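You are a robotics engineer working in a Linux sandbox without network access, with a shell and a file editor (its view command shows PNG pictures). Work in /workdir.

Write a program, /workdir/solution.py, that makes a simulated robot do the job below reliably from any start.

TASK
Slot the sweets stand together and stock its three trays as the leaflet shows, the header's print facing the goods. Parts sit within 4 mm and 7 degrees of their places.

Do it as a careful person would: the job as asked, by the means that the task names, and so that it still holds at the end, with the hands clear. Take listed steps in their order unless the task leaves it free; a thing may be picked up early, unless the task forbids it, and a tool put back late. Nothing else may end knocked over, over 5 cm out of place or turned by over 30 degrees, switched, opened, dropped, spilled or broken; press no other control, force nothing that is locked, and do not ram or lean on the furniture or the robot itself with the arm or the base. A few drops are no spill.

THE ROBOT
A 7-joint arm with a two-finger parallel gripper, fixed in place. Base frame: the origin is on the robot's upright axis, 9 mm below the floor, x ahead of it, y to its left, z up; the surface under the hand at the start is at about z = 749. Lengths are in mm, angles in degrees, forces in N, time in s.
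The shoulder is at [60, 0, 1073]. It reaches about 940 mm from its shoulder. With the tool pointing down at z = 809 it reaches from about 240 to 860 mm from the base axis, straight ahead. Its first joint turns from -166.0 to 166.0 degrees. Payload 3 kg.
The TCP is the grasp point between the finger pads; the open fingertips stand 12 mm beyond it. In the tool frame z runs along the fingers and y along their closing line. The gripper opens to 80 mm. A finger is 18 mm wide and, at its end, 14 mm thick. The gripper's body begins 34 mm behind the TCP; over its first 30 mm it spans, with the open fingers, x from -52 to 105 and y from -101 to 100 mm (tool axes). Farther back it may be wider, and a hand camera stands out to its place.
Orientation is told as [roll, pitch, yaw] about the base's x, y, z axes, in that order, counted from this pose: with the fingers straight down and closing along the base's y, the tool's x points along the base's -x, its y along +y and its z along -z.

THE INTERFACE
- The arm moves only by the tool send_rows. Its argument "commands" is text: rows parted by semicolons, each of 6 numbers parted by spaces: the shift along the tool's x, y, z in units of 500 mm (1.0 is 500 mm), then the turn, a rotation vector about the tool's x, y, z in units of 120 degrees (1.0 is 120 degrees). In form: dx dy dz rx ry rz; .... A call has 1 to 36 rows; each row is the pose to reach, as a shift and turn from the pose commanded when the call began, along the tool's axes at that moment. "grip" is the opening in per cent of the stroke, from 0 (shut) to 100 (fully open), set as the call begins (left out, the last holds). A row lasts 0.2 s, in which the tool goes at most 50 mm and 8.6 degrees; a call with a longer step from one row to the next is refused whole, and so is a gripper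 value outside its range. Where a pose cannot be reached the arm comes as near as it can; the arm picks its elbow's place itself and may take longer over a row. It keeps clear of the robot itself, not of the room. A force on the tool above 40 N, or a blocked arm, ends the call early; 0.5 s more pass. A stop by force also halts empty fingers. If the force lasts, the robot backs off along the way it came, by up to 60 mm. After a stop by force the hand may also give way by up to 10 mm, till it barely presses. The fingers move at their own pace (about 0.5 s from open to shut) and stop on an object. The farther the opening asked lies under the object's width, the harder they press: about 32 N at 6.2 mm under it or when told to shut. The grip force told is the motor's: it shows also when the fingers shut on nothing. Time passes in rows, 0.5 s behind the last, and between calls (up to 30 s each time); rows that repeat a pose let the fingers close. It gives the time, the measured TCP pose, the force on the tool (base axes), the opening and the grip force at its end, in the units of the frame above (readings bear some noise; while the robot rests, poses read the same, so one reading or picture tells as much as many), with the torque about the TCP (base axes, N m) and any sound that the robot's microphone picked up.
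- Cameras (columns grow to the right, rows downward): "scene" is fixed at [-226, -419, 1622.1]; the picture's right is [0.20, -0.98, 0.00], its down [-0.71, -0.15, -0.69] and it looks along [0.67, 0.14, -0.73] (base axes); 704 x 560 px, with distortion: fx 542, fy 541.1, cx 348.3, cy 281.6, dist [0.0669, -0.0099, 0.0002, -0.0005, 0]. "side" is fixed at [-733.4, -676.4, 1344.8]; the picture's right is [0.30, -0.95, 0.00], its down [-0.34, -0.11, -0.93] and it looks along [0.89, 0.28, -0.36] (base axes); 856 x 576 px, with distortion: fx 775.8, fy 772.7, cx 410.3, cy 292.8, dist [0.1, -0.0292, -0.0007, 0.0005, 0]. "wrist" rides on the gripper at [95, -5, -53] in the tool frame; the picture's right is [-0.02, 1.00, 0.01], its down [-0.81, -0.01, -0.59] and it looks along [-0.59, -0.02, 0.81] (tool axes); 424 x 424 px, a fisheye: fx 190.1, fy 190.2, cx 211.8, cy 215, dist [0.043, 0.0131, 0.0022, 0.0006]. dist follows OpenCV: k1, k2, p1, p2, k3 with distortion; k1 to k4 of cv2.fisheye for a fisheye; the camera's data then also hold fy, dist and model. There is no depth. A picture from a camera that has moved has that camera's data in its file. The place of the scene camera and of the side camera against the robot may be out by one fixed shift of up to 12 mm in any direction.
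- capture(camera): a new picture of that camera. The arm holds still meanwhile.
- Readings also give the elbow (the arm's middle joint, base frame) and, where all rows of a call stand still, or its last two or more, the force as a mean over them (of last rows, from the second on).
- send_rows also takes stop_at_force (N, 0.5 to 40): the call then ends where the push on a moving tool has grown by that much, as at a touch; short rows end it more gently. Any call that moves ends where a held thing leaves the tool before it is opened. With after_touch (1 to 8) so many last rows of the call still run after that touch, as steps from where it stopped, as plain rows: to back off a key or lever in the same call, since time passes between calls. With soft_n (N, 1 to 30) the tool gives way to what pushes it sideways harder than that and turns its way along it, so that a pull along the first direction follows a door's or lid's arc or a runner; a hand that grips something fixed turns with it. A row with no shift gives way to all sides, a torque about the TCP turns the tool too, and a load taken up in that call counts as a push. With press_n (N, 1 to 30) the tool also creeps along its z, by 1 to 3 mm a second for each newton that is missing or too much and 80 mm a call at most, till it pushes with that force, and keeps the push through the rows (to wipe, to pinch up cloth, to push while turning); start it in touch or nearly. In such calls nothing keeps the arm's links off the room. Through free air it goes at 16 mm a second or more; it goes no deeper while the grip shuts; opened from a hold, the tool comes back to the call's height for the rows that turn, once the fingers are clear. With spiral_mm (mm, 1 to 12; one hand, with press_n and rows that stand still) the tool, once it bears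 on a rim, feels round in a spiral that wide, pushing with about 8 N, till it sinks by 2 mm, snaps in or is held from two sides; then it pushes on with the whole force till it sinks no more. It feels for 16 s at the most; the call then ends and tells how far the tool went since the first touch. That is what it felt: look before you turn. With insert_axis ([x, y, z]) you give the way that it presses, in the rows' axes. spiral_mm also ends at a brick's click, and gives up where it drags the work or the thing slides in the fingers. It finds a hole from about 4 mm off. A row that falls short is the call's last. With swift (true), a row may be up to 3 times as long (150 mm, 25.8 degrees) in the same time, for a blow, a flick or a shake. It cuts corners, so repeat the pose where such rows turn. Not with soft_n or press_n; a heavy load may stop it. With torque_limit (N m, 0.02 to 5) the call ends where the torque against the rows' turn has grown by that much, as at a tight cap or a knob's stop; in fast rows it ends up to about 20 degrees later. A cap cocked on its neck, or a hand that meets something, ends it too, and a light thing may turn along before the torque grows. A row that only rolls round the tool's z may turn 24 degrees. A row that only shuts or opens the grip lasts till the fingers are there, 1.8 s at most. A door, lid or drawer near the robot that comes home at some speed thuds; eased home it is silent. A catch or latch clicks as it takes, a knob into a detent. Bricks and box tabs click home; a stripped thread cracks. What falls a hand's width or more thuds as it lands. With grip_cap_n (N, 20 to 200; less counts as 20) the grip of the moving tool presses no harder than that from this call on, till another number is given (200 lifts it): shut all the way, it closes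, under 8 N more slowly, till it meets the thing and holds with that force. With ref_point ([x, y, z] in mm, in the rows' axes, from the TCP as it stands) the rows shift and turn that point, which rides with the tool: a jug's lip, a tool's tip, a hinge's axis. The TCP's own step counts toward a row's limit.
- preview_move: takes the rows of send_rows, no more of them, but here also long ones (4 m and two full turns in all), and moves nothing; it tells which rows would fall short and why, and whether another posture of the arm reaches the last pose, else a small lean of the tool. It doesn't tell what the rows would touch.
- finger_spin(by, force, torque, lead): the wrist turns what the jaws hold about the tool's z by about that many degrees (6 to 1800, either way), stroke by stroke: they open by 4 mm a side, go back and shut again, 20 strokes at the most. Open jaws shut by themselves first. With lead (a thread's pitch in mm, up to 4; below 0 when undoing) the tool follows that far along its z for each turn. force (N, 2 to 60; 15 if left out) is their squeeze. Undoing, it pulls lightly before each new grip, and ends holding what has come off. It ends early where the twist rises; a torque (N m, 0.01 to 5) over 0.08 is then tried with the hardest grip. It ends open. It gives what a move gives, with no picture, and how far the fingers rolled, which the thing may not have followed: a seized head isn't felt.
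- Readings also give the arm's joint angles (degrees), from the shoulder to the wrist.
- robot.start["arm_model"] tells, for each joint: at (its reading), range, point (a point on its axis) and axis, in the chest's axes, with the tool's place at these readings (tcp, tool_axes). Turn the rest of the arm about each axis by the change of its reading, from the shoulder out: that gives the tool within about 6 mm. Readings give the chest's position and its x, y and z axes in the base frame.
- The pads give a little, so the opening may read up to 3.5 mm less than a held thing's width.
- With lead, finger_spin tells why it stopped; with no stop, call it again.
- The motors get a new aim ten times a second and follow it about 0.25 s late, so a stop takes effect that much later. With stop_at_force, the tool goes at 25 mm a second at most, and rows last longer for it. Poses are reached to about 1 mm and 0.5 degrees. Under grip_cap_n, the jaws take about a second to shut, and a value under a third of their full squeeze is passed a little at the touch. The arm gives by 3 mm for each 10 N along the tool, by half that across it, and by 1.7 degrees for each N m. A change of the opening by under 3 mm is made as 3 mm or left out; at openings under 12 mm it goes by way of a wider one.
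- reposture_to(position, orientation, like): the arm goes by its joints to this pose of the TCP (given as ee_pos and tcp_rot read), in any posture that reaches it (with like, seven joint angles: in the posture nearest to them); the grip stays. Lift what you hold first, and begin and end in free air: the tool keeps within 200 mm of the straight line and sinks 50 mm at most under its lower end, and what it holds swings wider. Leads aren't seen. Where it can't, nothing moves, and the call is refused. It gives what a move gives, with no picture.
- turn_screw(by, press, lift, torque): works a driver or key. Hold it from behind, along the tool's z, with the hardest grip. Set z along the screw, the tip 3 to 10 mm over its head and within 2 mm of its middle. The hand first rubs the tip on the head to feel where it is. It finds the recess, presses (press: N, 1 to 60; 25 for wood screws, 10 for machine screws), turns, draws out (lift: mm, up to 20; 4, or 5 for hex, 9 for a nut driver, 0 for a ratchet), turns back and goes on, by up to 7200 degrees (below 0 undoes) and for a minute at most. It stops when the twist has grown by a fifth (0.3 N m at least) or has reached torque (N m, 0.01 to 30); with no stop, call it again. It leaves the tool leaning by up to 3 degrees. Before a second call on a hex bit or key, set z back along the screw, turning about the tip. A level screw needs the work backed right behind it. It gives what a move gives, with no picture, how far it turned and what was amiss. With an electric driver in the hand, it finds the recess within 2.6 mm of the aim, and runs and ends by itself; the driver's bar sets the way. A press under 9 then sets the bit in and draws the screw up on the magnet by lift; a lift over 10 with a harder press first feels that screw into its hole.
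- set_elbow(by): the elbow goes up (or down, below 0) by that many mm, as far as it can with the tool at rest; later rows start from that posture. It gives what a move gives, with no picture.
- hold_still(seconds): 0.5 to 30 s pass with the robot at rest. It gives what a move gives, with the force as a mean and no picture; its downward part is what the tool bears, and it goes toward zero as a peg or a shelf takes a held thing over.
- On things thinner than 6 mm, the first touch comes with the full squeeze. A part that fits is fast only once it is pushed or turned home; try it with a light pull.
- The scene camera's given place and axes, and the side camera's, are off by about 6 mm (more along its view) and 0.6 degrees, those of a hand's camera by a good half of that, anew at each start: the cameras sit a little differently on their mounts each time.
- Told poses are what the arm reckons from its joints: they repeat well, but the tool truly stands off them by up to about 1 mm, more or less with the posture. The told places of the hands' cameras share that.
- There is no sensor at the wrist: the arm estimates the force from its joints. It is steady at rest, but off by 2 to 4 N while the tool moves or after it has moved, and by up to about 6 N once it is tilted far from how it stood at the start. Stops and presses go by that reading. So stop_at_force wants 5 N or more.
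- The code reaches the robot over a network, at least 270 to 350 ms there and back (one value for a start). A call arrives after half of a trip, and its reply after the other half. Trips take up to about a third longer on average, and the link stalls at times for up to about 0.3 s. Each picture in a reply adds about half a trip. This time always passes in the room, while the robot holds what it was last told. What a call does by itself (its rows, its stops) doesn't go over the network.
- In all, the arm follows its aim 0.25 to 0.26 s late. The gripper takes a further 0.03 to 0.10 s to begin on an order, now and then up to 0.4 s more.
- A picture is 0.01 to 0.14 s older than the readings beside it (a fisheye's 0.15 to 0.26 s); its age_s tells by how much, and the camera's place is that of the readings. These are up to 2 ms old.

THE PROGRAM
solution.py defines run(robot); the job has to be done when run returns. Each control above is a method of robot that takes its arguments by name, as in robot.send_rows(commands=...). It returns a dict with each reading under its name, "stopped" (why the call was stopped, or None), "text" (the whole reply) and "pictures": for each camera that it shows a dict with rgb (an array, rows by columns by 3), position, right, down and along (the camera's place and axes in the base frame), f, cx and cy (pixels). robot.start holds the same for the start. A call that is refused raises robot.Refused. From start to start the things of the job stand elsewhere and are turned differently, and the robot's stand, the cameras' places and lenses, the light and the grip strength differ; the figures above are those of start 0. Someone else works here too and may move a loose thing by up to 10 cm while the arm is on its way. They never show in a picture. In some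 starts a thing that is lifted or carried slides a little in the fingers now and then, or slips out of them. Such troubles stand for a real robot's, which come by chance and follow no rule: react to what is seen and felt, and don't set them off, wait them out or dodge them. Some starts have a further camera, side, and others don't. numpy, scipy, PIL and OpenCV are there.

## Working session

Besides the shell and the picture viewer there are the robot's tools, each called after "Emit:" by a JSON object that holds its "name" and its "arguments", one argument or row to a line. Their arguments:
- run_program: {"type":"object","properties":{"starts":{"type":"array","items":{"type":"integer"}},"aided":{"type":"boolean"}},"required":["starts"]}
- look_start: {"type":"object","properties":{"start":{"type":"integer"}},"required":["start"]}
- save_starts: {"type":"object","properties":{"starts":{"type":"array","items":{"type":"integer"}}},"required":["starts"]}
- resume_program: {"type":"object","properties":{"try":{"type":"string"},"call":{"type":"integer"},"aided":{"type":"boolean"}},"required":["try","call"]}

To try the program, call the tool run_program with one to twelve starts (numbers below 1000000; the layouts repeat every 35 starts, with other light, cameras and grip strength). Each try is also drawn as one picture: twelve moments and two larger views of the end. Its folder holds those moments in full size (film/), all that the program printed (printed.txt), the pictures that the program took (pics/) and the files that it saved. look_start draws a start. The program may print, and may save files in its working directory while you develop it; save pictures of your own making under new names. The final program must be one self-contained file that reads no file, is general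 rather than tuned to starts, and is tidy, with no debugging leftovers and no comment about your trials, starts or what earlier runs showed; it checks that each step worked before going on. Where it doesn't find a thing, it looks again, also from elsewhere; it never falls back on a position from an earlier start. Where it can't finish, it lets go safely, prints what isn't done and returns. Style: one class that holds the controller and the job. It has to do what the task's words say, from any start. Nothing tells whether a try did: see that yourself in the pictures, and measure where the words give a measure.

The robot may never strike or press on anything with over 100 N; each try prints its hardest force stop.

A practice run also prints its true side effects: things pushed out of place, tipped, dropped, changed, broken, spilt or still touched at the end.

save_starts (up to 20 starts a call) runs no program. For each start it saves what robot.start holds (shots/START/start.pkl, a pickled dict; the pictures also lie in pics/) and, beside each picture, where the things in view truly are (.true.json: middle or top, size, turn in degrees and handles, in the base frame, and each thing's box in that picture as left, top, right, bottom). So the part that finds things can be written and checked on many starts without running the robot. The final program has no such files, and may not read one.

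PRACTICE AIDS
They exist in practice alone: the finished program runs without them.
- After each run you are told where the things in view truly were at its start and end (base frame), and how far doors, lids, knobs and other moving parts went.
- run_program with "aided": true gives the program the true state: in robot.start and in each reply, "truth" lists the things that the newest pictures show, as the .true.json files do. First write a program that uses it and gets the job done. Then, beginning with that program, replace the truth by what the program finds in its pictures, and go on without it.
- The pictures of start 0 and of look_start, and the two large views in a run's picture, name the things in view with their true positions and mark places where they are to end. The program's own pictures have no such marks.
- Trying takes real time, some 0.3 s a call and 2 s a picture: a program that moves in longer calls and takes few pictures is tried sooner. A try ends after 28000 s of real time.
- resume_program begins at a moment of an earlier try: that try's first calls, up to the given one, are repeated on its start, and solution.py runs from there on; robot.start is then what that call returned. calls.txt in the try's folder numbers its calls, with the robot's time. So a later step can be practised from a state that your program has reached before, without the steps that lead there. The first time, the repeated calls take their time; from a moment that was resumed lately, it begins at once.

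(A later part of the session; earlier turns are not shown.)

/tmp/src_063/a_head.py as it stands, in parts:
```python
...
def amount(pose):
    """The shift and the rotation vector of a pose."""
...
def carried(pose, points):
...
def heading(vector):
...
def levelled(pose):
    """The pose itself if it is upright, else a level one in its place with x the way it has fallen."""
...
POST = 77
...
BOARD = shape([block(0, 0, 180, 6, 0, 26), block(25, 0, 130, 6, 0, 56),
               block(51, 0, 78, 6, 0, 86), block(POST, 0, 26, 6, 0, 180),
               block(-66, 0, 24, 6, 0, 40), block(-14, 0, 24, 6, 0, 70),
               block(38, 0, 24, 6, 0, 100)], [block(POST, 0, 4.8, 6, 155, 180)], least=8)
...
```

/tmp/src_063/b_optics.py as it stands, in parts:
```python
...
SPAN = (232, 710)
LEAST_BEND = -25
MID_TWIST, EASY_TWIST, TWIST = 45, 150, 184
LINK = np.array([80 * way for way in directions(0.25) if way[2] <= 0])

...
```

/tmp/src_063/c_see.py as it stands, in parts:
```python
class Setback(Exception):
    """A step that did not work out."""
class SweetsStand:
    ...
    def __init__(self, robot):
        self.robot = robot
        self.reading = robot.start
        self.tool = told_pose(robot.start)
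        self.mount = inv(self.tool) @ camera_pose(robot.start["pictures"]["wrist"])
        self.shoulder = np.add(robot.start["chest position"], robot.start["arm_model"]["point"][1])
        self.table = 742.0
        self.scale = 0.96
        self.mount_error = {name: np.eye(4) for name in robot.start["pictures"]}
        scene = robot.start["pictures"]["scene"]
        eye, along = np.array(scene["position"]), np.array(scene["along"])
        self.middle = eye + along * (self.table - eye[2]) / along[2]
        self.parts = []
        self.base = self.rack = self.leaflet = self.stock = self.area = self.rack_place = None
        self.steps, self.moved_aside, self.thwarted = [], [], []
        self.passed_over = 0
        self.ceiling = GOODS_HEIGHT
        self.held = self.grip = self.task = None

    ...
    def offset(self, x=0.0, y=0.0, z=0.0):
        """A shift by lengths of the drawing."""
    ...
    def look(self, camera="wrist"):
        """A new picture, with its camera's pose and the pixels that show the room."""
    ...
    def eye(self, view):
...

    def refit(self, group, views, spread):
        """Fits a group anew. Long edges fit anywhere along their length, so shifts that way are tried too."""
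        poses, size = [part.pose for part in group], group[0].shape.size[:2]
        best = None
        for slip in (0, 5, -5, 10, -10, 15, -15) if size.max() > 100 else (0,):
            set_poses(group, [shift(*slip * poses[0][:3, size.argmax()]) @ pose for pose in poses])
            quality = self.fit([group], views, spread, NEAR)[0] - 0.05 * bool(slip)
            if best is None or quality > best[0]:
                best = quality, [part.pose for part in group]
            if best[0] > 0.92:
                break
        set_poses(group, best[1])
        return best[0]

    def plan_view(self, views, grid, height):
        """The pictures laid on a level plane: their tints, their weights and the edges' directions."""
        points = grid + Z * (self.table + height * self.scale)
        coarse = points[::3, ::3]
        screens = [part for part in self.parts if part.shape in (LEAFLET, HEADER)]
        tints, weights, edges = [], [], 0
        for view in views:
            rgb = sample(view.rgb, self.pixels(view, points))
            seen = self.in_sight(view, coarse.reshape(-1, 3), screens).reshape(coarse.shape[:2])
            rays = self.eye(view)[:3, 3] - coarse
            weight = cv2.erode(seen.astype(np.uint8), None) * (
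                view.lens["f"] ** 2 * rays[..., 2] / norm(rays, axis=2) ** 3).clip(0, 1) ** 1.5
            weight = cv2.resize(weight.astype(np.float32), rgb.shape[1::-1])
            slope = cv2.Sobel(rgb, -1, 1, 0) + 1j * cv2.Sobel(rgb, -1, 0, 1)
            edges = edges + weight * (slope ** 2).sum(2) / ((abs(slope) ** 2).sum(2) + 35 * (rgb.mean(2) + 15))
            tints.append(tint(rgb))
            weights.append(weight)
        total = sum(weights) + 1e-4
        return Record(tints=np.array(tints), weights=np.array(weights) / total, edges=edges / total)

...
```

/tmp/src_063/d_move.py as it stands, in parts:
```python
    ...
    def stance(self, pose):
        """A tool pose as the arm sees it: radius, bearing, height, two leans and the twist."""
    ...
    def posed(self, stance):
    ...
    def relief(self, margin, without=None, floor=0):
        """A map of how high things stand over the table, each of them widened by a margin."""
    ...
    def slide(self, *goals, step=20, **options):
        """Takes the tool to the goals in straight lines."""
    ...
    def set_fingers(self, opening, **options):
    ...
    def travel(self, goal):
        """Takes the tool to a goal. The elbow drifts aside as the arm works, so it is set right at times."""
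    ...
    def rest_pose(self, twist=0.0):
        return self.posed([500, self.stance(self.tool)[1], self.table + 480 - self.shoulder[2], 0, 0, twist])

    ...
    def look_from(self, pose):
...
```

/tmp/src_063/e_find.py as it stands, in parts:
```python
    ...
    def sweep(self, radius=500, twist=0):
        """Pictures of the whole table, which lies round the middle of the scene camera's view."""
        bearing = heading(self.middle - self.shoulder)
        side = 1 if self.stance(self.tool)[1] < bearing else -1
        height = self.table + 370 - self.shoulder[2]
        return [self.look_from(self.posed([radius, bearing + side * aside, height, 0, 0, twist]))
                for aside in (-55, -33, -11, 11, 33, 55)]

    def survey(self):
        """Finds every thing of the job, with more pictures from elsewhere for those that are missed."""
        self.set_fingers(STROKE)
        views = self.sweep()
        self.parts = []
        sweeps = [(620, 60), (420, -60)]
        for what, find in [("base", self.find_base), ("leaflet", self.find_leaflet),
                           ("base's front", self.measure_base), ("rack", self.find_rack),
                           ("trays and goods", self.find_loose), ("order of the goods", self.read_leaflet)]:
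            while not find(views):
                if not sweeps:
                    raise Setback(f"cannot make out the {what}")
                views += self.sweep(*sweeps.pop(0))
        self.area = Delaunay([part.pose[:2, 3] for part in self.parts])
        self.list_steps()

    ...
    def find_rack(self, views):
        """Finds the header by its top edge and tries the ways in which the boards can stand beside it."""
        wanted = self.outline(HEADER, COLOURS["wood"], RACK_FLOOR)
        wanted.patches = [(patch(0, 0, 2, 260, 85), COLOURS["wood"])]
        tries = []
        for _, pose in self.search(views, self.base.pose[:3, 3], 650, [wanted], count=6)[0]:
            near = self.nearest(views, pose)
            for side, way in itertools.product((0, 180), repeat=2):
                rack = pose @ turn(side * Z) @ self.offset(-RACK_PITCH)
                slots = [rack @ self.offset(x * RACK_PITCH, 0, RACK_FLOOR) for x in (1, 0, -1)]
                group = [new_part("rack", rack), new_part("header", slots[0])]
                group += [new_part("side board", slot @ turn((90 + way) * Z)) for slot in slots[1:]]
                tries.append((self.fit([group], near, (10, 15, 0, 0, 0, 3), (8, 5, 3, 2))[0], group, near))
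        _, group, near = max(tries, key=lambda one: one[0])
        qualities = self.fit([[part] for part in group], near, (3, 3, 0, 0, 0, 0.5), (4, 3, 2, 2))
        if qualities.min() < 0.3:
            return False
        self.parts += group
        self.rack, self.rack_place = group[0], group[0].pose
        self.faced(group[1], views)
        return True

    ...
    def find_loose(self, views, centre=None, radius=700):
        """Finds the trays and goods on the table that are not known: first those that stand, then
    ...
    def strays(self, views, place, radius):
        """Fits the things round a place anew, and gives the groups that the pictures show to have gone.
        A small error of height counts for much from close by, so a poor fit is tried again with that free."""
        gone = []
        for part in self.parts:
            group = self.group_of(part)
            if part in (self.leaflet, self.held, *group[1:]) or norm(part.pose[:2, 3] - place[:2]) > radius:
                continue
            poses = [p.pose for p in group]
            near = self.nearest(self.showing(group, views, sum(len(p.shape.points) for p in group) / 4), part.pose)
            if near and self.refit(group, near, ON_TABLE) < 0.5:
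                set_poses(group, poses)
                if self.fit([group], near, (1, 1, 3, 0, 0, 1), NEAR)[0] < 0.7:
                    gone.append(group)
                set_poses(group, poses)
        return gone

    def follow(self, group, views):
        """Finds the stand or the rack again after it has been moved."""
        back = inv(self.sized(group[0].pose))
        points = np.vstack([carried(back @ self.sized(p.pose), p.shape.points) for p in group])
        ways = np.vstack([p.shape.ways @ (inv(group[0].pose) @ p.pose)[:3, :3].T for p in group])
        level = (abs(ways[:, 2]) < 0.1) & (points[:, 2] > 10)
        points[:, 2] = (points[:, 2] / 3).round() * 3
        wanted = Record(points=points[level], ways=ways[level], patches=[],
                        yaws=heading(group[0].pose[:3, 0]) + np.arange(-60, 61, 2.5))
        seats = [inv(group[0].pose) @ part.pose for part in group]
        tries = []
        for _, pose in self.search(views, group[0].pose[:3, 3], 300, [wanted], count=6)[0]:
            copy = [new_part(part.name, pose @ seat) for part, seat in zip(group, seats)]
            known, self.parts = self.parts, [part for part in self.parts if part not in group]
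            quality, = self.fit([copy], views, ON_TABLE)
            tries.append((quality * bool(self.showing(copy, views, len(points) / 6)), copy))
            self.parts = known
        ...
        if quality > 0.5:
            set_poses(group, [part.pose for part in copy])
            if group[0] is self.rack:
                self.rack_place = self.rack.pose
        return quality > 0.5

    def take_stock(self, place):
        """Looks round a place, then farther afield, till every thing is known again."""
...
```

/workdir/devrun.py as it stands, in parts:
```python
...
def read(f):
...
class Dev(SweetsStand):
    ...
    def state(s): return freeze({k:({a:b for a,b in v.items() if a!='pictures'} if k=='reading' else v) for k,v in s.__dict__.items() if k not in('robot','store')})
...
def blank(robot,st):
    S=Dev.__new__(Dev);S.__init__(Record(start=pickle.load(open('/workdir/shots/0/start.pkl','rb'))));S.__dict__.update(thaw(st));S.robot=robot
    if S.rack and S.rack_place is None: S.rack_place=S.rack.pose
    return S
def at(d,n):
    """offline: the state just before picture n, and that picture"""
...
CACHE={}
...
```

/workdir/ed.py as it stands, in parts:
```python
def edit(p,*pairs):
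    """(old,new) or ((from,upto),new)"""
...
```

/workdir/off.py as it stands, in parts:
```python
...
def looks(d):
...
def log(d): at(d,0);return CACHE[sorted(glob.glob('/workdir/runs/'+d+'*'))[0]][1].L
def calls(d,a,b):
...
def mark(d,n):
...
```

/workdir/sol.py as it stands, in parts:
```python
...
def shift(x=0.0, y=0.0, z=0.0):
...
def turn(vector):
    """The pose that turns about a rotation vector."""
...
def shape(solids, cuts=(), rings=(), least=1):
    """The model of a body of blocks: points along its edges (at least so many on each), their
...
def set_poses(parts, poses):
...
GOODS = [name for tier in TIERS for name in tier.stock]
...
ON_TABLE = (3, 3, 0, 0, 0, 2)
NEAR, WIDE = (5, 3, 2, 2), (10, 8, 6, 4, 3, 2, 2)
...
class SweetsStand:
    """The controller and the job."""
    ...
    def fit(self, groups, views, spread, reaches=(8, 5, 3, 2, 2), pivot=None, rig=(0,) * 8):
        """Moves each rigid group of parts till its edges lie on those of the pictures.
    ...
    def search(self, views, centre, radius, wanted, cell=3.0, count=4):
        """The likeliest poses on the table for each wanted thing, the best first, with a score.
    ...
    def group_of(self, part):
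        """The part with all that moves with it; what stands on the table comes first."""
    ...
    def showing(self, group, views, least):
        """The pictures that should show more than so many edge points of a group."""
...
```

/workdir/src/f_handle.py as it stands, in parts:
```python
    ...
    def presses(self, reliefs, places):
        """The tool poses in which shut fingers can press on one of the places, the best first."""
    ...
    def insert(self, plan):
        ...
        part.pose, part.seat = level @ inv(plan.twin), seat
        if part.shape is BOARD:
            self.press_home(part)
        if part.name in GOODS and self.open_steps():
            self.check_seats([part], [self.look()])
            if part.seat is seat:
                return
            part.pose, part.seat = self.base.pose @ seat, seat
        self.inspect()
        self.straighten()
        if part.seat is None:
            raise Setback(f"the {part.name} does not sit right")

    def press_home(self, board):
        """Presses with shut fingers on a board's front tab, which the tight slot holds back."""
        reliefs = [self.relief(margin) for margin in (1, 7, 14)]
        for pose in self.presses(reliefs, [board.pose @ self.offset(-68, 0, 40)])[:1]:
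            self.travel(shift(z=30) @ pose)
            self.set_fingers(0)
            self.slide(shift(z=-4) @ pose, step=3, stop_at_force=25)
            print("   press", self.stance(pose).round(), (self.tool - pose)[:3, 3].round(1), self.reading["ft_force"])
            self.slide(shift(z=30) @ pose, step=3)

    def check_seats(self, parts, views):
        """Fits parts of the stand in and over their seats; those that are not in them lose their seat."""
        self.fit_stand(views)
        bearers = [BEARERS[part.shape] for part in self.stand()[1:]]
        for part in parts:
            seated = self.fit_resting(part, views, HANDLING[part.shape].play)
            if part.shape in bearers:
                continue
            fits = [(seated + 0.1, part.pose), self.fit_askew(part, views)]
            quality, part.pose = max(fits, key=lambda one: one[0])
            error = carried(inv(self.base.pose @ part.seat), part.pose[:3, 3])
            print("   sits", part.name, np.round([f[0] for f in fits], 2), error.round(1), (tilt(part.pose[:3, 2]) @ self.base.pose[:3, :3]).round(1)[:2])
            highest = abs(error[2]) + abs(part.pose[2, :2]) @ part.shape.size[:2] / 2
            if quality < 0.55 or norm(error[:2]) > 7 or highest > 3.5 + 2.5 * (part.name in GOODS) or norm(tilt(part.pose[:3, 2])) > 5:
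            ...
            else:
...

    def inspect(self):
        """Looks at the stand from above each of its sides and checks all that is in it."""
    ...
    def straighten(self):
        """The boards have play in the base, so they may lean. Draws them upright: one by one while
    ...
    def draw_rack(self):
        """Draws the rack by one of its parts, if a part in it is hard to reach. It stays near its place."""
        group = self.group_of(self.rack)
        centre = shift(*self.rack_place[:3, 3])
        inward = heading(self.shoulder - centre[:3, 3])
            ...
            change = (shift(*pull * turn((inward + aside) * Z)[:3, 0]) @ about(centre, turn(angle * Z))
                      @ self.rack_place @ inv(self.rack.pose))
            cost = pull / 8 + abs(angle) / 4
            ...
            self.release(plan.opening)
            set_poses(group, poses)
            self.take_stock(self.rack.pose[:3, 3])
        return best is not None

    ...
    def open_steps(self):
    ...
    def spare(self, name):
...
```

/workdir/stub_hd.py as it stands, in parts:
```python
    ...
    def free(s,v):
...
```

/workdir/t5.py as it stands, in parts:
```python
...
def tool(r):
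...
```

```bash
cd /workdir && for f in runs/0{18,19,20,21,22,26,30,57,62,63}_*/out.txt; do grep -B1 -A3 -m1 "moved round" $f | grep -v "^==\|plan\|sits\|width\|off\|gate" | sed 's/Setback: things have moved round the//' | cut -c1-110 | tr '\n' ' ' | sed "s|^|${f:5:12} |;s|$|\n|"; done | cut -c1-260; cat src/a_head.py | sed -n 130,279p
```

```text
018_start11/    fit pick [209] header q0.40 [0.3, 0.0, 0.0, 0.0, 0.0, 0.7] SETBACK things have moved round the header FOUND True [] 
018_start12/    fit pick [168] header q0.48 [-0.2, -1.0, 0.0, 0.0, 0.0, 0.2] SETBACK things have moved round the header FOUND True [] 
018_start4/o GONE [('rose pack', [553.0, 491.0])] 223 SETBACK things have moved round the mint pack FOUND True [] 
019_start14/ GONE [('black tray', [126.0, 506.0])] 99 SETBACK things have moved round the black tray GONE [('black tray', [126.0, 506.0])] 106 FOUND True [('black tray', [211.8, 463.0, 743.4, 0.0, 0.0, 22.9])] 
022_start18/ GONE [('rose pack', [671.0, 28.0])] 518  rose pack FOUND True [] 
022_start23/ GONE [('brown tray', [391.0, 503.0])] 140  brown tray GONE [('brown tray', [391.0, 503.0])] 147 FOUND True [('brown tray', [331.2, 523.4, 732.2, 0.0, 0.0, -0.6])] 
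026_start30/    fit pick [193] header q0.49 [0.1, -0.6, -0.0, 0.0, 0.2, -1.1]  header FOUND True [] 
026_start31/ GONE [('rack', [789.0, 413.0])] 80  side board GONE [('rack', [789.0, 413.0])] 90 FOUND True []    effort 64 
026_start34/    fit pick [215] header q0.41 [0.0, -1.0, -0.0, 0.0, -0.0, -0.7]  header FOUND True [] 
030_start187  header GONE [('rack', [474.0, 601.0])] 264 FOUND True [] 
030_start190 GONE [('black tray', [328.0, 650.0])] 162  black tray GONE [('black tray', [328.0, 650.0])] 172 FOUND True [('black tray', [292.2, 721.6, 732.6, 0.0, 0.0, 47.8])] 
030_start219 GONE [('rose pack', [554.0, 119.0])] 248  mint pack FOUND True [] 
057_start220 GONE [('black tray', [306.0, 528.0])] 152  black tray GONE [('black tray', [306.0, 528.0])] 162 FOUND True [('black tray', [351.1, 495.1, 737.3, 0.0, 0.0, 9.2])] 
057_start221 GONE [('black tray', [141.0, 732.0])] 162  black tray GONE [('black tray', [141.0, 732.0])] 172 FOUND True [('black tray', [75.9, 807.6, 731.6, 0.0, 0.0, 60.7])] 
057_start227 GONE [('white tray', [236.0, 591.0])] 131  white tray GONE [('white tray', [236.0, 591.0])] 141 FOUND True [('white tray', [208.2, 650.6, 732.5, 0.0, 0.0, 52.6])] 
062_start243 GONE [('white tray', [563.0, 463.0])] 142  white tray GONE [('white tray', [563.0, 463.0])] 152 FOUND True [('white tray', [630.2, 467.4, 743.3, 0.0, 0.0, 165.0])] 
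062_start244  side board FOUND True [] 
062_start248 GONE [('brown tray', [635.0, -16.0])] 196  brown tray GONE [('brown tray', [635.0, -16.0])] 206 FOUND True [('brown tray', [676.1, 59.7, 733.1, 0.0, 0.0, 143.6])] 
063_start253  white tray FOUND True []  white tray 
063_start254 GONE [('black tray', [30.0, 630.0])] 177  black tray FOUND True [] 
063_start257  brown tray FOUND True [] 
def directions(step):
    """Unit vectors that point all ways."""
    points = skin(np.array([block(0, 0, 2, 2, -1, 1)]), step)
    return points / norm(points, axis=1)[:, None]


def patch(x, y, depth, width, height):
    """Points all over a level rectangle."""
    return np.unique(skin(np.array([block(x, y, depth, width, height, height)]), 5), axis=0)


def shape(solids, cuts=(), rings=(), least=1):
    """The model of a body of blocks: points along its edges (at least so many on each), their
    directions, and its bulk."""
    blocks = np.array(list(solids) + list(cuts), float)
    lines = [np.unique(blocks[:, :, k].round(3)) for k in range(3)]
    middles = np.stack(np.meshgrid(*[(g[1:] + g[:-1]) / 2 for g in lines], indexing="ij"), -1)
    filled = np.zeros(middles.shape[:3], bool)
    for number, (low, high) in enumerate(blocks):
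        filled[((middles > low) & (middles < high)).all(-1)] = number < len(solids)

    points, ways = [], []
    for k, (a, b) in enumerate([(1, 2), (0, 2), (0, 1)]):
        cells = np.moveaxis(np.pad(filled, 1).astype(int), k, 2)
        runs = np.diff((np.diff(np.diff(cells, axis=0), axis=1) != 0).astype(int), axis=2)
        for (i, j, first), (_, _, last) in zip(np.argwhere(runs > 0), np.argwhere(runs < 0)):
            low, high = lines[k][first] + 1.5, lines[k][last] - 1.5
            count = max(least, int((high - low) / 2))
            edge = np.zeros((count, 3))
            edge[:, a], edge[:, b] = lines[a][i], lines[b][j]
            edge[:, k] = low + (np.arange(count) + 0.5) / count * (high - low)
            points.append(edge)
            ways.append(np.tile(np.eye(3)[k], (count, 1)))
    angles = np.linspace(0, 2 * np.pi, 48, endpoint=False)[:, None]
    for *centre, radius in rings:
        points.append(centre + radius * (np.cos(angles) * X + np.sin(angles) * Y))
        ways.append(np.cos(angles) * Y - np.sin(angles) * X)

    boxes, left = [], filled.copy()
    while left.any():
        low = np.argwhere(left)[0]
        high = low + 1
        for step in np.eye(3, dtype=int):
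            while ((high + step <= filled.shape).all()
                   and filled[tuple(map(slice, low, high + step))].all()):
                high += step
        left[tuple(map(slice, low, high))] = False
        boxes.append([[g[i] for g, i in zip(lines, corner)] for corner in (low, high)])
    return Record(points=np.vstack(points), ways=np.vstack(ways), boxes=np.array(boxes),
                  size=np.array([g[-1] - g[0] for g in lines]), round=False)


def tube_shape(diameter, height):
    solids = [block(0, 0, diameter * np.cos(a), diameter * np.sin(a), 0, height)
              for a in np.radians([15, 30, 45, 60, 75])]
    model = shape(solids, rings=[(0, 0, z, diameter / 2) for z in (0, height)])
    return Record(points=model.points[-96:], ways=model.ways[-96:], boxes=np.array(solids),
                  size=np.array([diameter, diameter, height], float), round=True)


def tray_shape(pockets=(), rings=()):
    """The model of a tray. In its bulk, round pockets count as square ones."""
    solids = [block(0, 0, 48, 231, 0, 21), block(0, 0, 48, 270, 0, 5)]
    cuts = [block(0, y, 25.4, 7.4, 0, 5) for y in SIDES] + list(pockets)
    model = shape(solids, cuts, rings)
    model.boxes = shape(solids, cuts + [block(x, y, 1.7 * r, 1.7 * r, POCKET_FLOOR, z) for x, y, z, r in rings]).boxes
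    return model


@functools.lru_cache
def falls(model):
    """The ways in which goods or a board can lie on the table: their pose there and what they look like."""
    boxes = [block(0, 0, *model.size[:2], 0, model.size[2])] if model.round else model.boxes
    poses = [shift(-model.size[2] / 2, 0, model.size[abs(yaw) // 90] / 2) @ turn(90 * Y) @ turn(yaw * Z)
             for yaw in ((0,) if model.round else (90, -90) if model is BOARD else (0, 90))]
    return [(pose, shape(np.sort(carried(pose, boxes), axis=1))) for pose in poses]


def new_part(name, pose, seat=None):
    """A thing in the room. seat is its pose on the base, once it has been put there."""
    return Record(name=name, shape=SHAPES[name], pose=pose, seat=seat)


def set_poses(parts, poses):
    for part, pose in zip(parts, poses):
        part.pose = pose


# ------------------------------------------------------------------------------------- the kit
# Sizes are those of the kit's drawing; the real kit is this times a factor that is measured.
# A part's origin is the middle of its underside; on the stand, x runs to the back, y to the left.

SIDES = (122, -122)
SLOT_FLOOR = 4
POST = 77
POCKET_FLOOR = 5
RACK_FLOOR = 5
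RACK_PITCH = 35
FIVE, FOUR = (90, 45, 0, -45, -90), (84, 28, -28, -84)

BASE = shape([block(0, 0, 200, 280, 0, 18)],
             [block(0, y, 181.2, 6.6, SLOT_FLOOR, 18) for y in SIDES])
BOARD = shape([block(0, 0, 180, 6, 0, 26), block(25, 0, 130, 6, 0, 56),
               block(51, 0, 78, 6, 0, 86), block(POST, 0, 26, 6, 0, 180),
               block(-66, 0, 24, 6, 0, 40), block(-14, 0, 24, 6, 0, 70),
               block(38, 0, 24, 6, 0, 100)], [block(POST, 0, 4.8, 6, 155, 180)], least=8)
HEADER = shape([block(0, 0, 4, 270, 0, 100)], [block(0, y, 4, 7, 0, 25) for y in SIDES], least=16)
RACK = shape([block(0, 0, 100, 200, 0, 23.3)], [block(x, 0, 7, 182, RACK_FLOOR, 23.3) for x in (0, -RACK_PITCH)])
SMALL_PACK = shape([block(0, 0, 21.1, 39.1, 0, 60.2)])
LARGE_PACK = shape([block(0, 0, 31, 50, 0, 75.3)])
TUBE = tube_shape(34.2, 76)

SHEET_HEIGHT, SHEET_WIDTH, SHEET_SLOPE = 320, 452, 60
SHEET_SIZES = np.array([0.88, 0.96])
PANEL, PANEL_SCALE = np.array([50, -139, 0]), 0.365
LEAFLET = shape([block(SHEET_HEIGHT / 2, 0, SHEET_HEIGHT, SHEET_WIDTH, -0.2, 0),
                 block(*PANEL[:2], *PANEL_SCALE * BASE.size[:2], 0, 0.1)])
LEAFLET.boxes = np.array([block(x, 0, 8, SHEET_WIDTH, -0.2, 0) for x in range(4, SHEET_HEIGHT, 8)])

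TIERS = [
    Record(tray="white tray", x=-66, z=26, pockets=FIVE, between=47.7, goods=SMALL_PACK,
           shape=tray_shape([block(0, y, 24.3, 42.3, POCKET_FLOOR, 21) for y in FIVE]),
           stock=["mint pack"] * 2 + ["lemon pack"] + ["cherry pack"] * 2),
    Record(tray="black tray", x=-14, z=56, pockets=FIVE, between=59, goods=TUBE,
           shape=tray_shape(rings=[(0, y, 21, 18) for y in FIVE]),
           stock=["hazelnut tube"] * 2 + ["peanut tube"] * 2 + ["raisin tube"]),
    Record(tray="brown tray", x=38, z=86, pockets=FOUR, between=58.8, goods=LARGE_PACK,
           shape=tray_shape([block(0, y, 34.3, 53.2, POCKET_FLOOR, 21) for y in FOUR]),
           stock=["rose pack"] * 2 + ["pistachio pack"] * 2)]

TRAYS = [tier.tray for tier in TIERS]
GOODS = [name for tier in TIERS for name in tier.stock]
LOOSE = TRAYS + GOODS
BOARDS = ["side board"] * 2
SLOTTED = BOARDS + ["header"]
SHAPES = {"base": BASE, "side board": BOARD, "header": HEADER, "rack": RACK, "leaflet": LEAFLET,
          **{tier.tray: tier.shape for tier in TIERS},
          **{name: tier.goods for tier in TIERS for name in tier.stock}}
BEARERS = {BOARD: BASE, HEADER: BOARD, **{tier.shape: BOARD for tier in TIERS},
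           **{tier.goods: tier.shape for tier in TIERS}}

COLOURS = {"mint pack": (85, 176, 168), "lemon pack": (230, 220, 60), "cherry pack": (200, 52, 64),
           "hazelnut tube": (215, 112, 52), "peanut tube": (52, 78, 145),
           "raisin tube": (102, 67, 120), "rose pack": (225, 189, 194),
           "pistachio pack": (192, 204, 155), "white tray": (210, 205, 195),
           "black tray": (62, 61, 63), "brown tray": (112, 80, 60), "base": (205, 165, 108),
           "wood": (130, 95, 55), "paper": (185, 178, 170), "print": (100, 36, 46),
           "table": (65, 90, 110)}
# The share of its height at which the print on goods is least like their own colour.
MARKS = {name: 0.66 if name in ("cherry pack", "rose pack", "pistachio pack") else 0.2 for name in GOODS}
```

```bash
cd /workdir && cat > t44.py <<'E'
from off import *
np.set_printoptions(linewidth=250)
def scan(S,group,views,ax,step=5):
    poses=[p.pose for p in group];q=[];t=time.process_time()
    for s in range(-100,101,step):
        set_poses(group,[shift(*s*poses[0][:3,ax])@p for p in poses]);q.append(S.fit([group],views,ON_TABLE,NEAR)[0])
    set_poses(group,poses);print('  ',group[0].name,len(group),'xy'[ax],'%.1fs'%(time.process_time()-t),' '.join('%2d'%(100*x) for x in q))
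for d,name,nss in (('063_start254','black tray',([177],[181,184,187],[191],[193])),('063_start257','brown tray',([228],[230],[234,237,240],[244],[246]))):
    for ns in nss:
        S=at(d,ns[0])[0];V=[at(d,n)[1] for n in ns];print(d,ns);scan(S,[p for p in S.parts if p.name==name],V,1)
d='063_start257'
for ns in ([113],[119],[137,140],[144],[194,197],[234,237,240]):
    S=at(d,ns[0])[0];V=[at(d,n)[1] for n in ns];print(d,ns)
    for p in (S.rack,S.base):
        g=S.group_of(p)
        if S.showing(g,V,sum(len(p.shape.points) for p in g)/4):
            for ax in (0,1): scan(S,g,V,ax)
E
python3 t44.py
```

```text
063_start254 [177]
   black tray 1 y 1.3s 13 13 14 15 12 11 12 16 12 12 14 13 17 13 15 14 15 12 13 13 13 13 13 11 11 14 12 11 11 11 12 10 10 11 11 10 11  9 10 13 11
063_start254 [181, 184, 187]
   black tray 1 y 4.3s 19 22 25 26 68 68 68 25 27 25 29 30 29 90 90 90 32 29 27 24 24 33 69 69 69 25 25 21 18 23 28 56 56 54 20 19 19 19 18 35 42
063_start254 [191]
   black tray 1 y 1.3s 38 75 77 77 40 40 40 37 41 39 81 81 81 38 33 34 30 32 32 56 61 61 29 26 25 22 27 23 31 44 44 23 19 21 19 21 19 27 34 35 21
063_start254 [193]
   black tray 1 y 1.2s 39 49 71 49 38 37 35 36 35 39 74 74 74 35 35 33 30 30 30 31 53 47 27 25 24 23 23 25 25 44 44 21 21 20 19 19 20 22 35 22 20
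063_start257 [228]
   brown tray 1 y 1.6s 64 60 56 54 54 61 59 63 63 64 66 64 59 62 60 65 63 65 61 68 89 69 67 63 58 56 58 58 60 56 57 66 58 52 48 49 44 47 47 46 50
063_start257 [230]
   brown tray 1 y 1.6s 34 33 31 32 32 34 39 43 40 44 47 52 42 41 41 44 44 46 46 48 50 51 56 46 44 47 47 52 55 54 61 64 82 68 58 57 57 52 55 53 51
063_start257 [234, 237, 240]
   brown tray 1 y 5.2s 32 32 37 38 43 44 44 45 48 49 49 49 46 48 48 54 57 58 60 60 64 61 62 62 66 69 72 75 76 79 94 94 82 82 73 73 73 66 65 64 65
063_start257 [244]
   brown tray 1 y 1.7s 32 32 29 32 34 38 38 37 39 45 50 42 40 41 41 42 44 45 48 50 60 49 47 48 48 49 54 56 60 62 66 89 68 64 60 60 58 52 54 56 56
063_start257 [246]
   brown tray 1 y 1.6s 34 35 33 37 39 44 44 50 48 48 48 46 43 45 44 45 48 51 51 52 61 50 50 47 45 50 56 58 61 65 68 84 64 59 57 55 55 54 55 56 50
063_start257 [113]
   rack 4 x 4.1s 15 20 14 13 13 18 17 18 11 10 12 13 19 34 23 34 12 14 18 33 77 33 18 16 23 19 18 37 22 21 18 17 15 13 17 10 16 14 15  9  9
   rack 4 y 3.8s 27 30 32 33 33 41 35 35 37 39 39 35 39 41 38 41 38 39 44 60 77 69 52 49 53 49 44 47 44 40 42 43 43 43 43 41 38 39 38 38 38
063_start257 [119]
   base 1 x 1.2s 45 43 40 40 42 44 41 48 48 49 51 54 53 53 58 59 65 65 65 67 88 88 48 59 53 42 42 40 40 40 40 39 38 36 36 39 40 36 38 36 46
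   base 1 y 1.3s 27 26 29 30 30 30 32 32 29 33 34 30 29 28 29 34 51 48 43 52 88 65 47 50 39 37 33 29 28 29 28 22 24 23 22 21 20 19 18 16 16
063_start257 [137, 140]
   rack 3 x 5.0s 17 19 13 15 11 13 18 22 21 29 29 31 30 29 28 30 29 37 39 90 90 87 59 45 38 47 54 54 38 43 41 39 48 36 26 43 29 44 35 61 56
   rack 3 y 5.3s 28 29 29 30 32 36 37 37 37 39 43 44 48 52 52 56 59 61 65 90 90 90 70 71 59 60 59 56 55 53 54 50 51 49 47 46 45 47 45 45 44
   base 2 x 5.6s 31 27 28 27 29 29 33 32 32 34 36 39 40 41 45 44 47 54 86 86 86 51 48 46 44 42 45 43 40 39 42 42 40 40 41 39 37 35 36 35 34
   base 2 y 5.6s 27 29 33 32 29 27 24 28 29 32 34 34 23 34 34 43 43 39 53 86 86 55 45 46 44 44 34 33 30 31 30 31 30 30 30 29 28 28 26 26 25
063_start257 [144]
   rack 3 x 3.6s 17 20 14 11 13  9 14 14 13 17 14 22 20 27 30 21 13 23 32 42 69 37 19 20 21 23 35 36 25 24 25 20 10 14 14 11 16 13 14 14 10
   rack 3 y 3.7s 37 37 39 39 41 39 40 39 37 43 42 43 46 46 48 49 49 52 53 69 69 69 58 53 52 51 49 47 48 49 49 46 46 44 44 42 41 43 41 42 41
063_start257 [194, 197]
   rack 2 x 4.2s 21 23 18 20 16 10 13 18 25 18 23 29 28 36 35 31 32 42 46 92 92 92 58 40 33 37 37 48 43 31 49 48 37 32 26 48 34 46 37 62 61
   rack 2 y 4.3s 29 31 33 36 35 37 38 40 42 43 46 46 50 52 55 56 60 64 70 92 92 90 75 76 69 68 63 59 59 56 55 55 53 53 52 50 49 49 48 47 46
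   base 4 x 11.0s 16 14 14 14 13 15 17 18 20 19 27 29 35 35 35 33 36 40 39 88 88 88 37 40 36 34 45 45 36 36 25 25 26 23 21 19 18 17 13 15 15
   base 4 y 11.5s 37 37 39 42 39 40 40 42 41 43 43 43 45 47 49 47 53 53 56 63 88 88 60 53 47 49 45 44 43 42 40 40 38 37 37 37 36 36 34 33 33
063_start257 [234, 237, 240]
   rack 2 x 7.4s 13 13 12 12  9 13 18 18 18 24 27 28 30 43 41 31 31 29 48 95 95 95 41 36 35 36 37 41 30 26 28 31 35 33 26 27 27 25 20 32 32
   rack 2 y 7.5s 44 46 48 50 51 53 55 54 55 57 60 59 63 64 67 72 74 76 95 95 95 95 77 77 73 70 67 65 60 60 57 56 54 53 50 48 46 45 42 40 38
   base 5 x 15.7s 29 29 33 32 36 34 30 32 32 29 33 30 33 35 35 36 37 44 44 85 85 85 47 45 41 42 40 41 39 34 34 34 32 31 28 26 26 26 25 26 26
   base 5 y 16.1s 26 27 27 31 28 30 31 31 33 35 35 39 39 38 44 44 45 54 63 62 85 85 52 54 49 47 46 42 49 48 42 44 47 47 45 45 41 44 43 36 35
```

```bash
cd /workdir && cat ed.py && python3 - <<'E'
from ed import edit
edit('src/c_see.py',(('    def refit(self, group','    def plan_view'),'''    def refit(self, group, views, spread, far=15):
        """Fits a group anew. Long edges and rows of pockets also fit elsewhere along their length, so
        shifts that way are tried too; the far ones only if the fit is doubtful."""
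        poses, size = [part.pose for part in group], group[0].shape.size[:2]
        best = None
        for slip in sorted(range(-far, far + 1, 5), key=abs) if size.max() > 100 else (0,):
            if best and best[0] > (0.8 if abs(slip) > 15 else 0.92):
                break
            set_poses(group, [shift(*slip * poses[0][:3, size.argmax()]) @ pose for pose in poses])
            quality = self.fit([group], views, spread, NEAR)[0] - 0.05 * bool(slip) - 0.06 * (abs(slip) > 15)
            if best is None or quality > best[0]:
                best = quality, [part.pose for part in group]
        set_poses(group, best[1])
        return best[0]

'''))
edit('src/e_find.py',('self.refit(group, near, ON_TABLE) < 0.5','self.refit(group, near, ON_TABLE, 100) < 0.5'))
E
sh build.sh; cat > t45.py <<'E'
# false alarms of the far scan in the pictures taken for picks of trays and racked parts
from off import *
import re
k=int(sys.argv[1])
for f in sorted(glob.glob('runs/0[56][723]_*/out.txt'))[k::2]:
    d=f.split('/')[1];t=open(f).read()
    if d[:3] not in('057','062','063'): continue
    LK=looks(d);out=[];t0=time.process_time()
    for m in re.finditer(r'== (side board|\w+ tray|header) @(\d+).*\n   plan',t):
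        n0=int(m[2]);L=log(d);g=next(i for i in range(n0,len(L)) if L[i][1].get('grip')==0)
        for n in [n for n in LK if n0<n<g]:
            S,v=at(d,n);place=S.tool[:3,3]
            for part in S.parts:
                group=S.group_of(part)
                if part in (S.leaflet,*group[1:]) or norm(part.pose[:2,3]-place[:2])>160 or part.name in GOODS: continue
                if not S.showing(group,[v],sum(len(p.shape.points) for p in group)/4): continue
                poses=[p.pose for p in group];q=S.refit(group,[v],ON_TABLE)
                if q>0.8: continue
                far=[]
                for s in [s for s in range(-100,101,5) if abs(s)>15]:
                    set_poses(group,[shift(*s*poses[0][:3,1])@p for p in poses]);far.append((S.fit([group],[v],ON_TABLE,NEAR)[0],s))
                set_poses(group,poses)
                if max(far)[0]>q-0.03: out.append('%s/%s@%d %.2f %.2f %d'%(part.name[:5],m[1][:5],n,q,*max(far)))
    print(d[-3:],'%.0fs'%(time.process_time()-t0),out,flush=True);CACHE.clear()
E
(python3 t45.py 0 > /tmp/a0 2>&1 & python3 t45.py 1 > /tmp/a1 2>&1; wait); cat /tmp/a0 /tmp/a1 | cut -c1-250
```

```text
def edit(p,*pairs):
    """(old,new) or ((from,upto),new)"""
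    p='/workdir/'+p;s=open(p).read()
    for a,b in pairs:
        if isinstance(a,tuple):
            i=s.index(a[0]);j=s.index(a[1],i) if a[1] else len(s);s=s[:i]+b+s[j:]
        else:
            assert a in s,(p,a);s=s.replace(a,b)
    open(p,'w').write(s)
220 7s []
222 5s []
224 3s []
226 6s []
228 5s []
240 3s []
242 3s []
244 4s []
246 4s []
248 2s []
250 3s []
252 4s []
254 15s ['black/black@191 0.62 0.81 -40', 'black/black@193 0.54 0.75 -45', 'black/black@261 0.62 0.86 -40', 'black/black@263 0.67 0.81 -45', 'black/black@330 0.55 0.75 -40', 'black/black@332 0.58 0.82 -45', 'black/black@388 0.58 0.80 -45', 'black/bla
256 1s []
258 11s []
260 3s []
262 2s []
221 3s []
223 3s []
225 6s []
227 8s []
229 8s []
241 4s []
243 8s []
245 5s []
247 3s []
249 4s []
251 3s []
253 3s []
255 2s []
257 24s ['brown/brown@244 0.60 0.90 55', 'brown/brown@246 0.61 0.84 55', 'brown/brown@302 0.64 0.93 50', 'brown/brown@304 0.61 0.83 55', 'brown/brown@372 0.54 0.90 50', 'brown/brown@374 0.53 0.87 55', 'brown/brown@440 0.54 0.89 55', 'brown/brown@442 
259 7s []
261 0s []
263 2s []
```

```bash
cd /workdir && python3 - <<'E'
from ed import edit
edit('src/e_find.py',('''        A small error of height counts for much from close by, so a poor fit is tried again with that free."""''',
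'''        A small error of height counts for much from close by, so a poor fit is tried again with that free.
        From afar the base and the rack half fit beside their places, so more is asked of them."""'''),
('''            if near and self.refit(group, near, ON_TABLE, 100) < 0.5:''','''            least = 0.7 if part in (self.base, self.rack) and len(views) > 1 else 0.5
            if near and self.refit(group, near, ON_TABLE, 100) < least:'''),
('''        for _, pose in self.search(views, group[0].pose[:3, 3], 300, [wanted], count=6)[0]:
            copy''','''        for _, pose in [(0, group[0].pose), *self.search(views, group[0].pose[:3, 3], 300, [wanted], count=6)[0]]:
            copy'''),
('''            set_poses(group, [part.pose for part in copy])
            if group[0] is self.rack:
                self.rack_place = self.rack.pose
''','''            if group[0] is self.rack:
                self.rack_place = copy[0].pose @ inv(self.rack.pose) @ self.rack_place
            set_poses(group, [part.pose for part in copy])
'''))
E
sh build.sh; cat > t46.py <<'E'
# Monte Carlo: believed place wrong, is the true one found from take_stock's three views?
from off import *
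import re
k=int(sys.argv[1]);R=np.random.default_rng(k)
for d in ['057_start220','057_start221','057_start227','062_start243','062_start248','063_start254','063_start257','062_start244'][k::2]:
    t=open('runs/%s/out.txt'%d).read();m=re.search(r'moved round.*?== ([a-z ]+) @(\d+)',t,re.S);n=int(m[2])
    V=[at(d,x)[1] for x in [x for x in looks(d) if x<=n][-3:]];S=mark(d,n);place=V[1].tool[:3,3]*[1,1,0]+S.table*Z
    SweetsStand.strays(S,V,place,250);st=S.state();out=[]
    for name in [m[1]]*6*('tray' in m[1])+['rack']*5+['base']*3:
        S=blank(None,st);S.area=None;p=[p for p in S.parts if p.name==name][0];true_=p.pose
        a=R.choice([0,90,180,270])+R.normal()*4 if 'tray' not in name else R.choice([90,270])+R.normal()*3;l=R.uniform(10,100)
        g=S.group_of(p);set_poses(g,[shift(*l*(p.pose@turn(a*Z))[:3,0])@x.pose for x in g]);t0=time.process_time()
        if not S.showing(g,V,sum(len(p.shape.points) for p in g)/4): continue
        gone=SweetsStand.strays(S,V,p.pose[:3,3],1);how='fit'
        if gone and 'tray' in name: S.parts.remove(p);how='search %d'%S.find_loose(V,place,300)
        elif gone: how='follow %d'%S.follow(g,V)
        e=[norm((x.pose-true_)[:3,3]) for x in S.parts if x.name==name]
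        out.append('%s %d/%d %s %s %ds'%(name[:5],a,l,how,'ok' if e and e[0]<2 else 'BAD%s'%np.round(e),time.process_time()-t0))
    print(d[-3:],'; '.join(out),flush=True);CACHE.clear()
E
(timeout 570 python3 t46.py 0 > /tmp/a0 2>&1 & timeout 570 python3 t46.py 1 > /tmp/a1 2>&1; wait); cat /tmp/a0 /tmp/a1 | cut -c1-650
```

```text
220 black 269/13 fit ok 0s; black 270/83 fit ok 3s; black 273/75 fit ok 3s; black 267/94 fit ok 4s; black 90/87 fit ok 3s; black 269/75 fit ok 3s; rack 267/58 fit ok 2s; rack 1/48 follow 1 ok 8s; rack 95/70 fit ok 3s; rack 1/65 follow 1 ok 7s; rack 267/98 fit ok 4s; base 88/68 fit ok 9s; base 269/22 fit ok 0s; base 182/57 follow 1 ok 13s
227 white 88/90 fit ok 4s; white 92/42 fit ok 2s; white 274/63 fit ok 2s; white 272/45 fit ok 2s; white 94/66 fit ok 3s; white 275/84 search 1 ok 6s; rack 85/88 fit ok 4s; rack 272/40 fit ok 1s; rack 181/81 follow 0 BAD[82.] 7s; rack -4/14 follow 1 ok 7s; rack 175/18 follow 1 ok 7s; base 88/36 fit ok 7s; base 276/94 follow 1 ok 11s; base 182/19 follow 1 ok 10s
248 brown 272/49 fit ok 2s; brown 268/54 fit ok 2s; brown 95/99 search 1 ok 6s; brown 88/51 fit ok 2s; brown 276/57 fit BAD[7.] 5s; brown 268/47 fit ok 2s; rack 84/93 follow 1 ok 10s; rack 182/75 follow 1 ok 10s; rack 276/11 fit ok 0s; rack 276/98 follow 1 ok 10s; rack 270/97 fit ok 6s; base 270/84 fit ok 12s; base -5/82 follow 1 ok 20s; base 93/33 fit ok 2s
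257 brown 92/93 fit ok 4s; brown 267/75 fit ok 3s; brown 91/74 fit ok 3s; brown 270/78 fit ok 4s; brown 92/15 fit ok 0s; brown 274/16 fit ok 0s; rack 184/96 follow 1 ok 10s; rack 93/33 fit ok 2s; rack 89/30 fit ok 1s; rack -5/62 follow 1 ok 7s; rack 265/60 fit ok 3s; base 181/47 follow 1 ok 21s; base 89/96 fit ok 7s; base 275/59 fit ok 16s
221 black 92/22 fit ok 0s; black 266/38 fit ok 1s; black 268/46 fit ok 1s; black 91/12 fit ok 0s; black 271/39 fit ok 1s; black 269/37 fit ok 1s; rack 0/46 follow 1 ok 10s; rack 86/33 fit ok 2s; rack -1/53 follow 1 ok 10s; rack 274/96 fit ok 6s; rack 0/34 follow 1 ok 10s; base 180/97 follow 1 ok 13s; base 98/66 follow 1 ok 17s; base 178/65 follow 1 ok 14s
243 white 271/57 fit ok 2s; white 265/15 fit ok 0s; white 86/63 fit ok 2s; white 269/85 fit ok 4s; white 270/77 fit ok 3s; white 268/83 fit ok 4s; rack 1/27 follow 1 ok 9s; rack 182/27 follow 1 ok 10s; rack 85/87 follow 1 ok 10s; rack 0/52 follow 1 ok 7s; rack 180/68 follow 1 ok 10s; base 86/85 fit ok 2s; base 268/67 fit ok 4s; base 93/96 fit ok 3s
254 black 273/90 fit ok 4s; black 87/63 fit ok 4s; black 272/92 fit ok 3s; black 85/89 fit ok 4s; black 92/79 fit ok 4s; black 265/84 fit ok 4s; rack 92/24 fit ok 0s; rack 0/38 follow 1 ok 7s; rack 3/45 follow 1 ok 7s; rack 179/33 follow 1 ok 7s; rack 170/66 follow 1 ok 9s; base 90/75 fit ok 9s; base 177/88 follow 1 ok 17s; base 179/82 follow 1 ok 18s
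244 rack 91/27 fit ok 11s; rack 83/31 fit ok 11s; rack -2/33 follow 1 ok 17s; rack 89/72 fit ok 11s; rack 270/47 fit ok 11s; base 1/51 follow 1 ok 6s; base 6/75 follow 1 ok 6s; base 170/50 follow 1 ok 7s
```

```bash
cd /workdir && python3 - <<'E'
from ed import edit
edit('src/e_find.py',('''            if group[0] is self.rack:
                self.rack_place = copy[0].pose @ inv(self.rack.pose) @ self.rack_place
''',''),('self.rack, self.rack_place = group[0], group[0].pose','self.rack = group[0]'),
(('        bearing = heading(self.middle - self.shoulder)\n','    def survey'),'''        bearing = heading(self.middle - self.shoulder)
        aside = 55 if self.stance(self.tool)[1] < bearing else -55
        height = self.table + 370 - self.shoulder[2]
        return [self.look_from(self.posed([radius, angle, height, 0, 0, twist]))
                for angle in np.linspace(*np.clip([bearing - aside, bearing + aside], -BEARING, BEARING), 6)]

'''))
edit('src/c_see.py',('self.area = self.rack_place = None\n','self.area = None\n        self.rack_home = np.eye(4)\n'))
edit('src/b_optics.py',('LEAST_BEND = -25\n','LEAST_BEND = -25\nBEARING = 102\n'))
edit('src/d_move.py',('''        return self.posed([500, self.stance(self.tool)[1], self.table + 480 - self.shoulder[2], 0, 0, twist])''',
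'''        bearing = np.clip(self.stance(self.tool)[1], -90, 90)
        return self.posed([500, bearing, self.table + 480 - self.shoulder[2], 0, 0, twist])'''))
edit('src/f_handle.py',('''        """Draws the rack by one of its parts, if a part in it is hard to reach. It stays near its place."""
        group = self.group_of(self.rack)
        centre = shift(*self.rack_place[:3, 3])''','''        """Draws the rack by one of its parts, if a part in it is hard to reach. It stays near its home,
        the place where it would stand without this."""
        group, home = self.group_of(self.rack), self.rack.pose @ self.rack_home
        centre = shift(*home[:3, 3])'''),('@ self.rack_place @ inv(self.rack.pose))','@ home @ inv(self.rack.pose))'),
('''            set_poses(group, poses)
            self.take_stock(self.rack''','''            set_poses(group, poses)
            self.rack_home = inv(self.rack.pose) @ home
            self.take_stock(self.rack'''),
(('''        if part.shape is BOARD:
            self.press_home(part)''','    def check_seats'),'''        if part.name in GOODS and self.open_steps():
            self.check_seats([part], [self.look()])
            if part.seat is seat:
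                return
            part.pose, part.seat = self.base.pose @ seat, seat
        if part.shape is BOARD:
            self.press_home(part, seat)
        else:
            self.inspect()
        self.straighten()
        if part.seat is None:
            raise Setback(f"the {part.name} does not sit right")

    def press_home(self, board, seat):
        """Presses with shut fingers on a board's front tab, which the tight slot holds back, and then
        on whichever end is seen to stand high, unless that lies on the slot's rim."""
        front = True
        for force in (25, 30, 35):
            place = board.pose @ (self.offset(-68, 0, 40) if front else self.offset(POST, 0, 180))
            depth = carried(inv(self.base.pose @ seat @ inv(board.pose) @ place), place[:3, 3])[2] + 4
            for pose in self.presses([self.relief(margin) for margin in (1, 7, 14)], [levelled(place) @ shift(z=1)])[:1]:
                self.travel(shift(z=30) @ pose)
                self.set_fingers(0)
                self.slide(shift(z=-depth - 1) @ pose, step=3, stop_at_force=force)
                print("   press", front, round(depth, 1), self.stance(pose).round(), (self.tool - pose)[:3, 3].round(1), self.reading["ft_force"])
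                self.slide(shift(z=30) @ pose, step=3)
            board.pose, board.seat = self.base.pose @ seat, seat
            self.inspect()
            if board.seat is seat or norm((board.pose - self.base.pose @ seat)[:2, 3]) > 4:
                return
            front = board.pose[2, 0] < 0

'''))
edit('devrun.py',("    if S.rack and S.rack_place is None: S.rack_place=S.rack.pose\n",""))
E
sh build.sh; grep -n "def levelled" -A5 src/a_head.py; grep -n rack_place src/*; cat stub_res.py; cat > t43.py <<'E'
from off import *
for d,n in (('063_start256',111),('062_start247',130),('063_start259',155)):
    S=mark(d,n);print(d,S.robot.n)
    b=min([p for p in S.spare('side board')],key=lambda p:norm((p.pose-S.base.pose)[:3,3]));print(amount(inv(S.base.pose)@b.pose).round(1))
    for o in ((-68,0,40),(POST,0,180),(38,0,100)):
      for z in (0,1):
        P=S.presses([S.relief(m) for m in (1,7,14)],[levelled(b.pose@S.offset(*o))@shift(z=z)]);print(o,z,len(P),[S.stance(p).round().tolist() for p in P[:1]])
calls('063_start256',84,100)
E
python3 t43.py
```

```text
82:def levelled(pose):
83-    """The pose itself if it is upright, else a level one in its place with x the way it has fallen."""
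84-    return pose if upright(pose) else shift(*pose[:3, 3]) @ turn(heading(pose[:3, 2]) * Z)
85-
86-
87-def arch(heights):
import sys; sys.path.insert(0,'/workdir')
from devrun import *
MORE=1
CASES=[('041_start11',249),('030_start186',210),('026_start31',254),('026_start32',179),('030_start219',211),('041_start14',217),('022_start16',166),('030_start185',204),('030_start190',227),('026_start26',202),('026_start33',200),('041_start5',282),('041_start27',256)]
def run(robot):
    r=robot.start
    def far(c):
        L=read('/workdir/runs/%s/log.pkl'%c[0])[:c[1]+1]
        return norm(np.subtract([x[2] for x in L if 'ee_pos' in x[2]][-1]['ee_pos'],r['ee_pos']))
    assert min(map(far,CASES))<3
    S=begin(robot,min(CASES,key=far))
    sys.stdout=open('out.txt','w',buffering=1);S.quiet=False
    n=len(S.stand())+MORE;adv=Dev.advance
    def advance(s):
        if len(s.stand())>=n: raise End
        adv(s)
    Dev.advance=advance
    try: S.build()
    except End: pass
    except Exception: print('FAILED',traceback.format_exc()[-900:])
    S.mark('END')
063_start256 111
[   0.7 -120.2    9.2    1.6   -3.6   -0.2]
(-68, 0, 40) 0 33 [[564.0, 46.0, -284.0, 2.0, -4.0, 18.0]]
(-68, 0, 40) 1 64 [[564.0, 46.0, -283.0, 2.0, -4.0, 18.0]]
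(77, 0, 180) 0 164 [[698.0, 46.0, -138.0, 2.0, -4.0, 18.0]]
(77, 0, 180) 1 164 [[698.0, 46.0, -137.0, 2.0, -4.0, 18.0]]
(38, 0, 100) 0 11 [[664.0, 46.0, -217.0, -1.0, -15.0, 168.0]]
(38, 0, 100) 1 13 [[664.0, 46.0, -216.0, -1.0, -15.0, 168.0]]
062_start247 130
[ -0.8 113.8   8.5  -1.6   2.9  -0.2]
(-68, 0, 40) 0 74 [[453.0, -21.0, -275.0, 2.0, -3.0, 180.0]]
(-68, 0, 40) 1 103 [[453.0, -21.0, -274.0, 2.0, -3.0, 180.0]]
(77, 0, 180) 0 105 [[311.0, -21.0, -150.0, 1.0, 9.0, 1.0]]
(77, 0, 180) 1 105 [[311.0, -21.0, -149.0, 1.0, 9.0, 1.0]]
(38, 0, 100) 0 42 [[352.0, -21.0, -223.0, -2.0, 9.0, 16.0]]
(38, 0, 100) 1 50 [[351.0, -21.0, -222.0, -2.0, 9.0, 16.0]]
063_start259 155
[-12.1 117.6  11.5  -1.7   4.5  -0.2]
(-68, 0, 40) 0 60 [[491.0, 50.0, -262.0, 2.0, 5.0, -24.0]]
(-68, 0, 40) 1 95 [[491.0, 50.0, -261.0, 2.0, 5.0, -39.0]]
(77, 0, 180) 0 190 [[616.0, 41.0, -139.0, 1.0, 5.0, -16.0]]
(77, 0, 180) 1 196 [[617.0, 41.0, -138.0, 1.0, 5.0, -16.0]]
(38, 0, 100) 0 25 [[578.0, 43.0, -211.0, -3.0, -7.0, 162.0]]
(38, 0, 100) 1 28 [[578.0, 43.0, -210.0, -3.0, -7.0, 162.0]]
84 capt {}
85 send {'stop_at_force': 15.0} [507.9, 470.8, 828.4] [0.3, -20.2, 48.7] [-3.4, -1.5, 7.9] 5.6 
86 send {'stop_at_force': 10} [507.8, 470.7, 823.9] [0.2, -20.3, 48.9] [-1.1, -1.1, 1.7] 5.6 stopped in row 6: the force on
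87 send {'stop_at_force': 22} [508.0, 470.9, 823.5] [0.3, -20.4, 48.7] [-3.8, -3.1, 15.4] 5.6 
88 capt {}
89 send {'grip': np.float64(19.891592048332285)} [507.9, 470.8, 823.5] [0.3, -20.3, 48.9] [-0.3, 1.0, 1.4] 15.5 
90 send {} [507.7, 471.2, 860.4] [0.1, -19.9, 48.4] [-1.4, -0.5, -3.7] 15.5 
91 send {} [449.7, 405.8, 835.1] [0.3, -0.1, 48.9] [-0.1, 1.7, -1.1] 15.5 
92 send {} [450.5, 405.7, 817.3] [0.1, 0.4, 48.9] [-0.3, 0.7, 0.5] 15.5 
93 send {'grip': 0.0} [450.3, 405.6, 817.1] [-0.4, 0.2, 48.9] [0.0, 1.1, 0.9] 0.0 
94 send {'stop_at_force': 25} [450.7, 407.0, 788.7] [0.3, -0.4, 48.9] [-2.3, 0.4, 11.0] 0.0 
95 send {} [450.1, 406.2, 812.2] [0.1, 0.4, 48.4] [-0.5, 0.6, -1.4] 0.0 
96 send {} [349.7, 619.4, 1026.0] [0.0, 0.3, 48.7] [1.3, 0.2, -1.0] 0.0 
97 send {} [350.4, 621.0, 1026.3] [-0.2, -0.4, 48.7] [-1.0, 0.3, -1.6] 0.0 
98 capt {}
99 send {} [495.6, 492.9, 1025.7] [0.1, 0.0, 48.9] [-0.6, -0.7, 0.8] 0.0 
```

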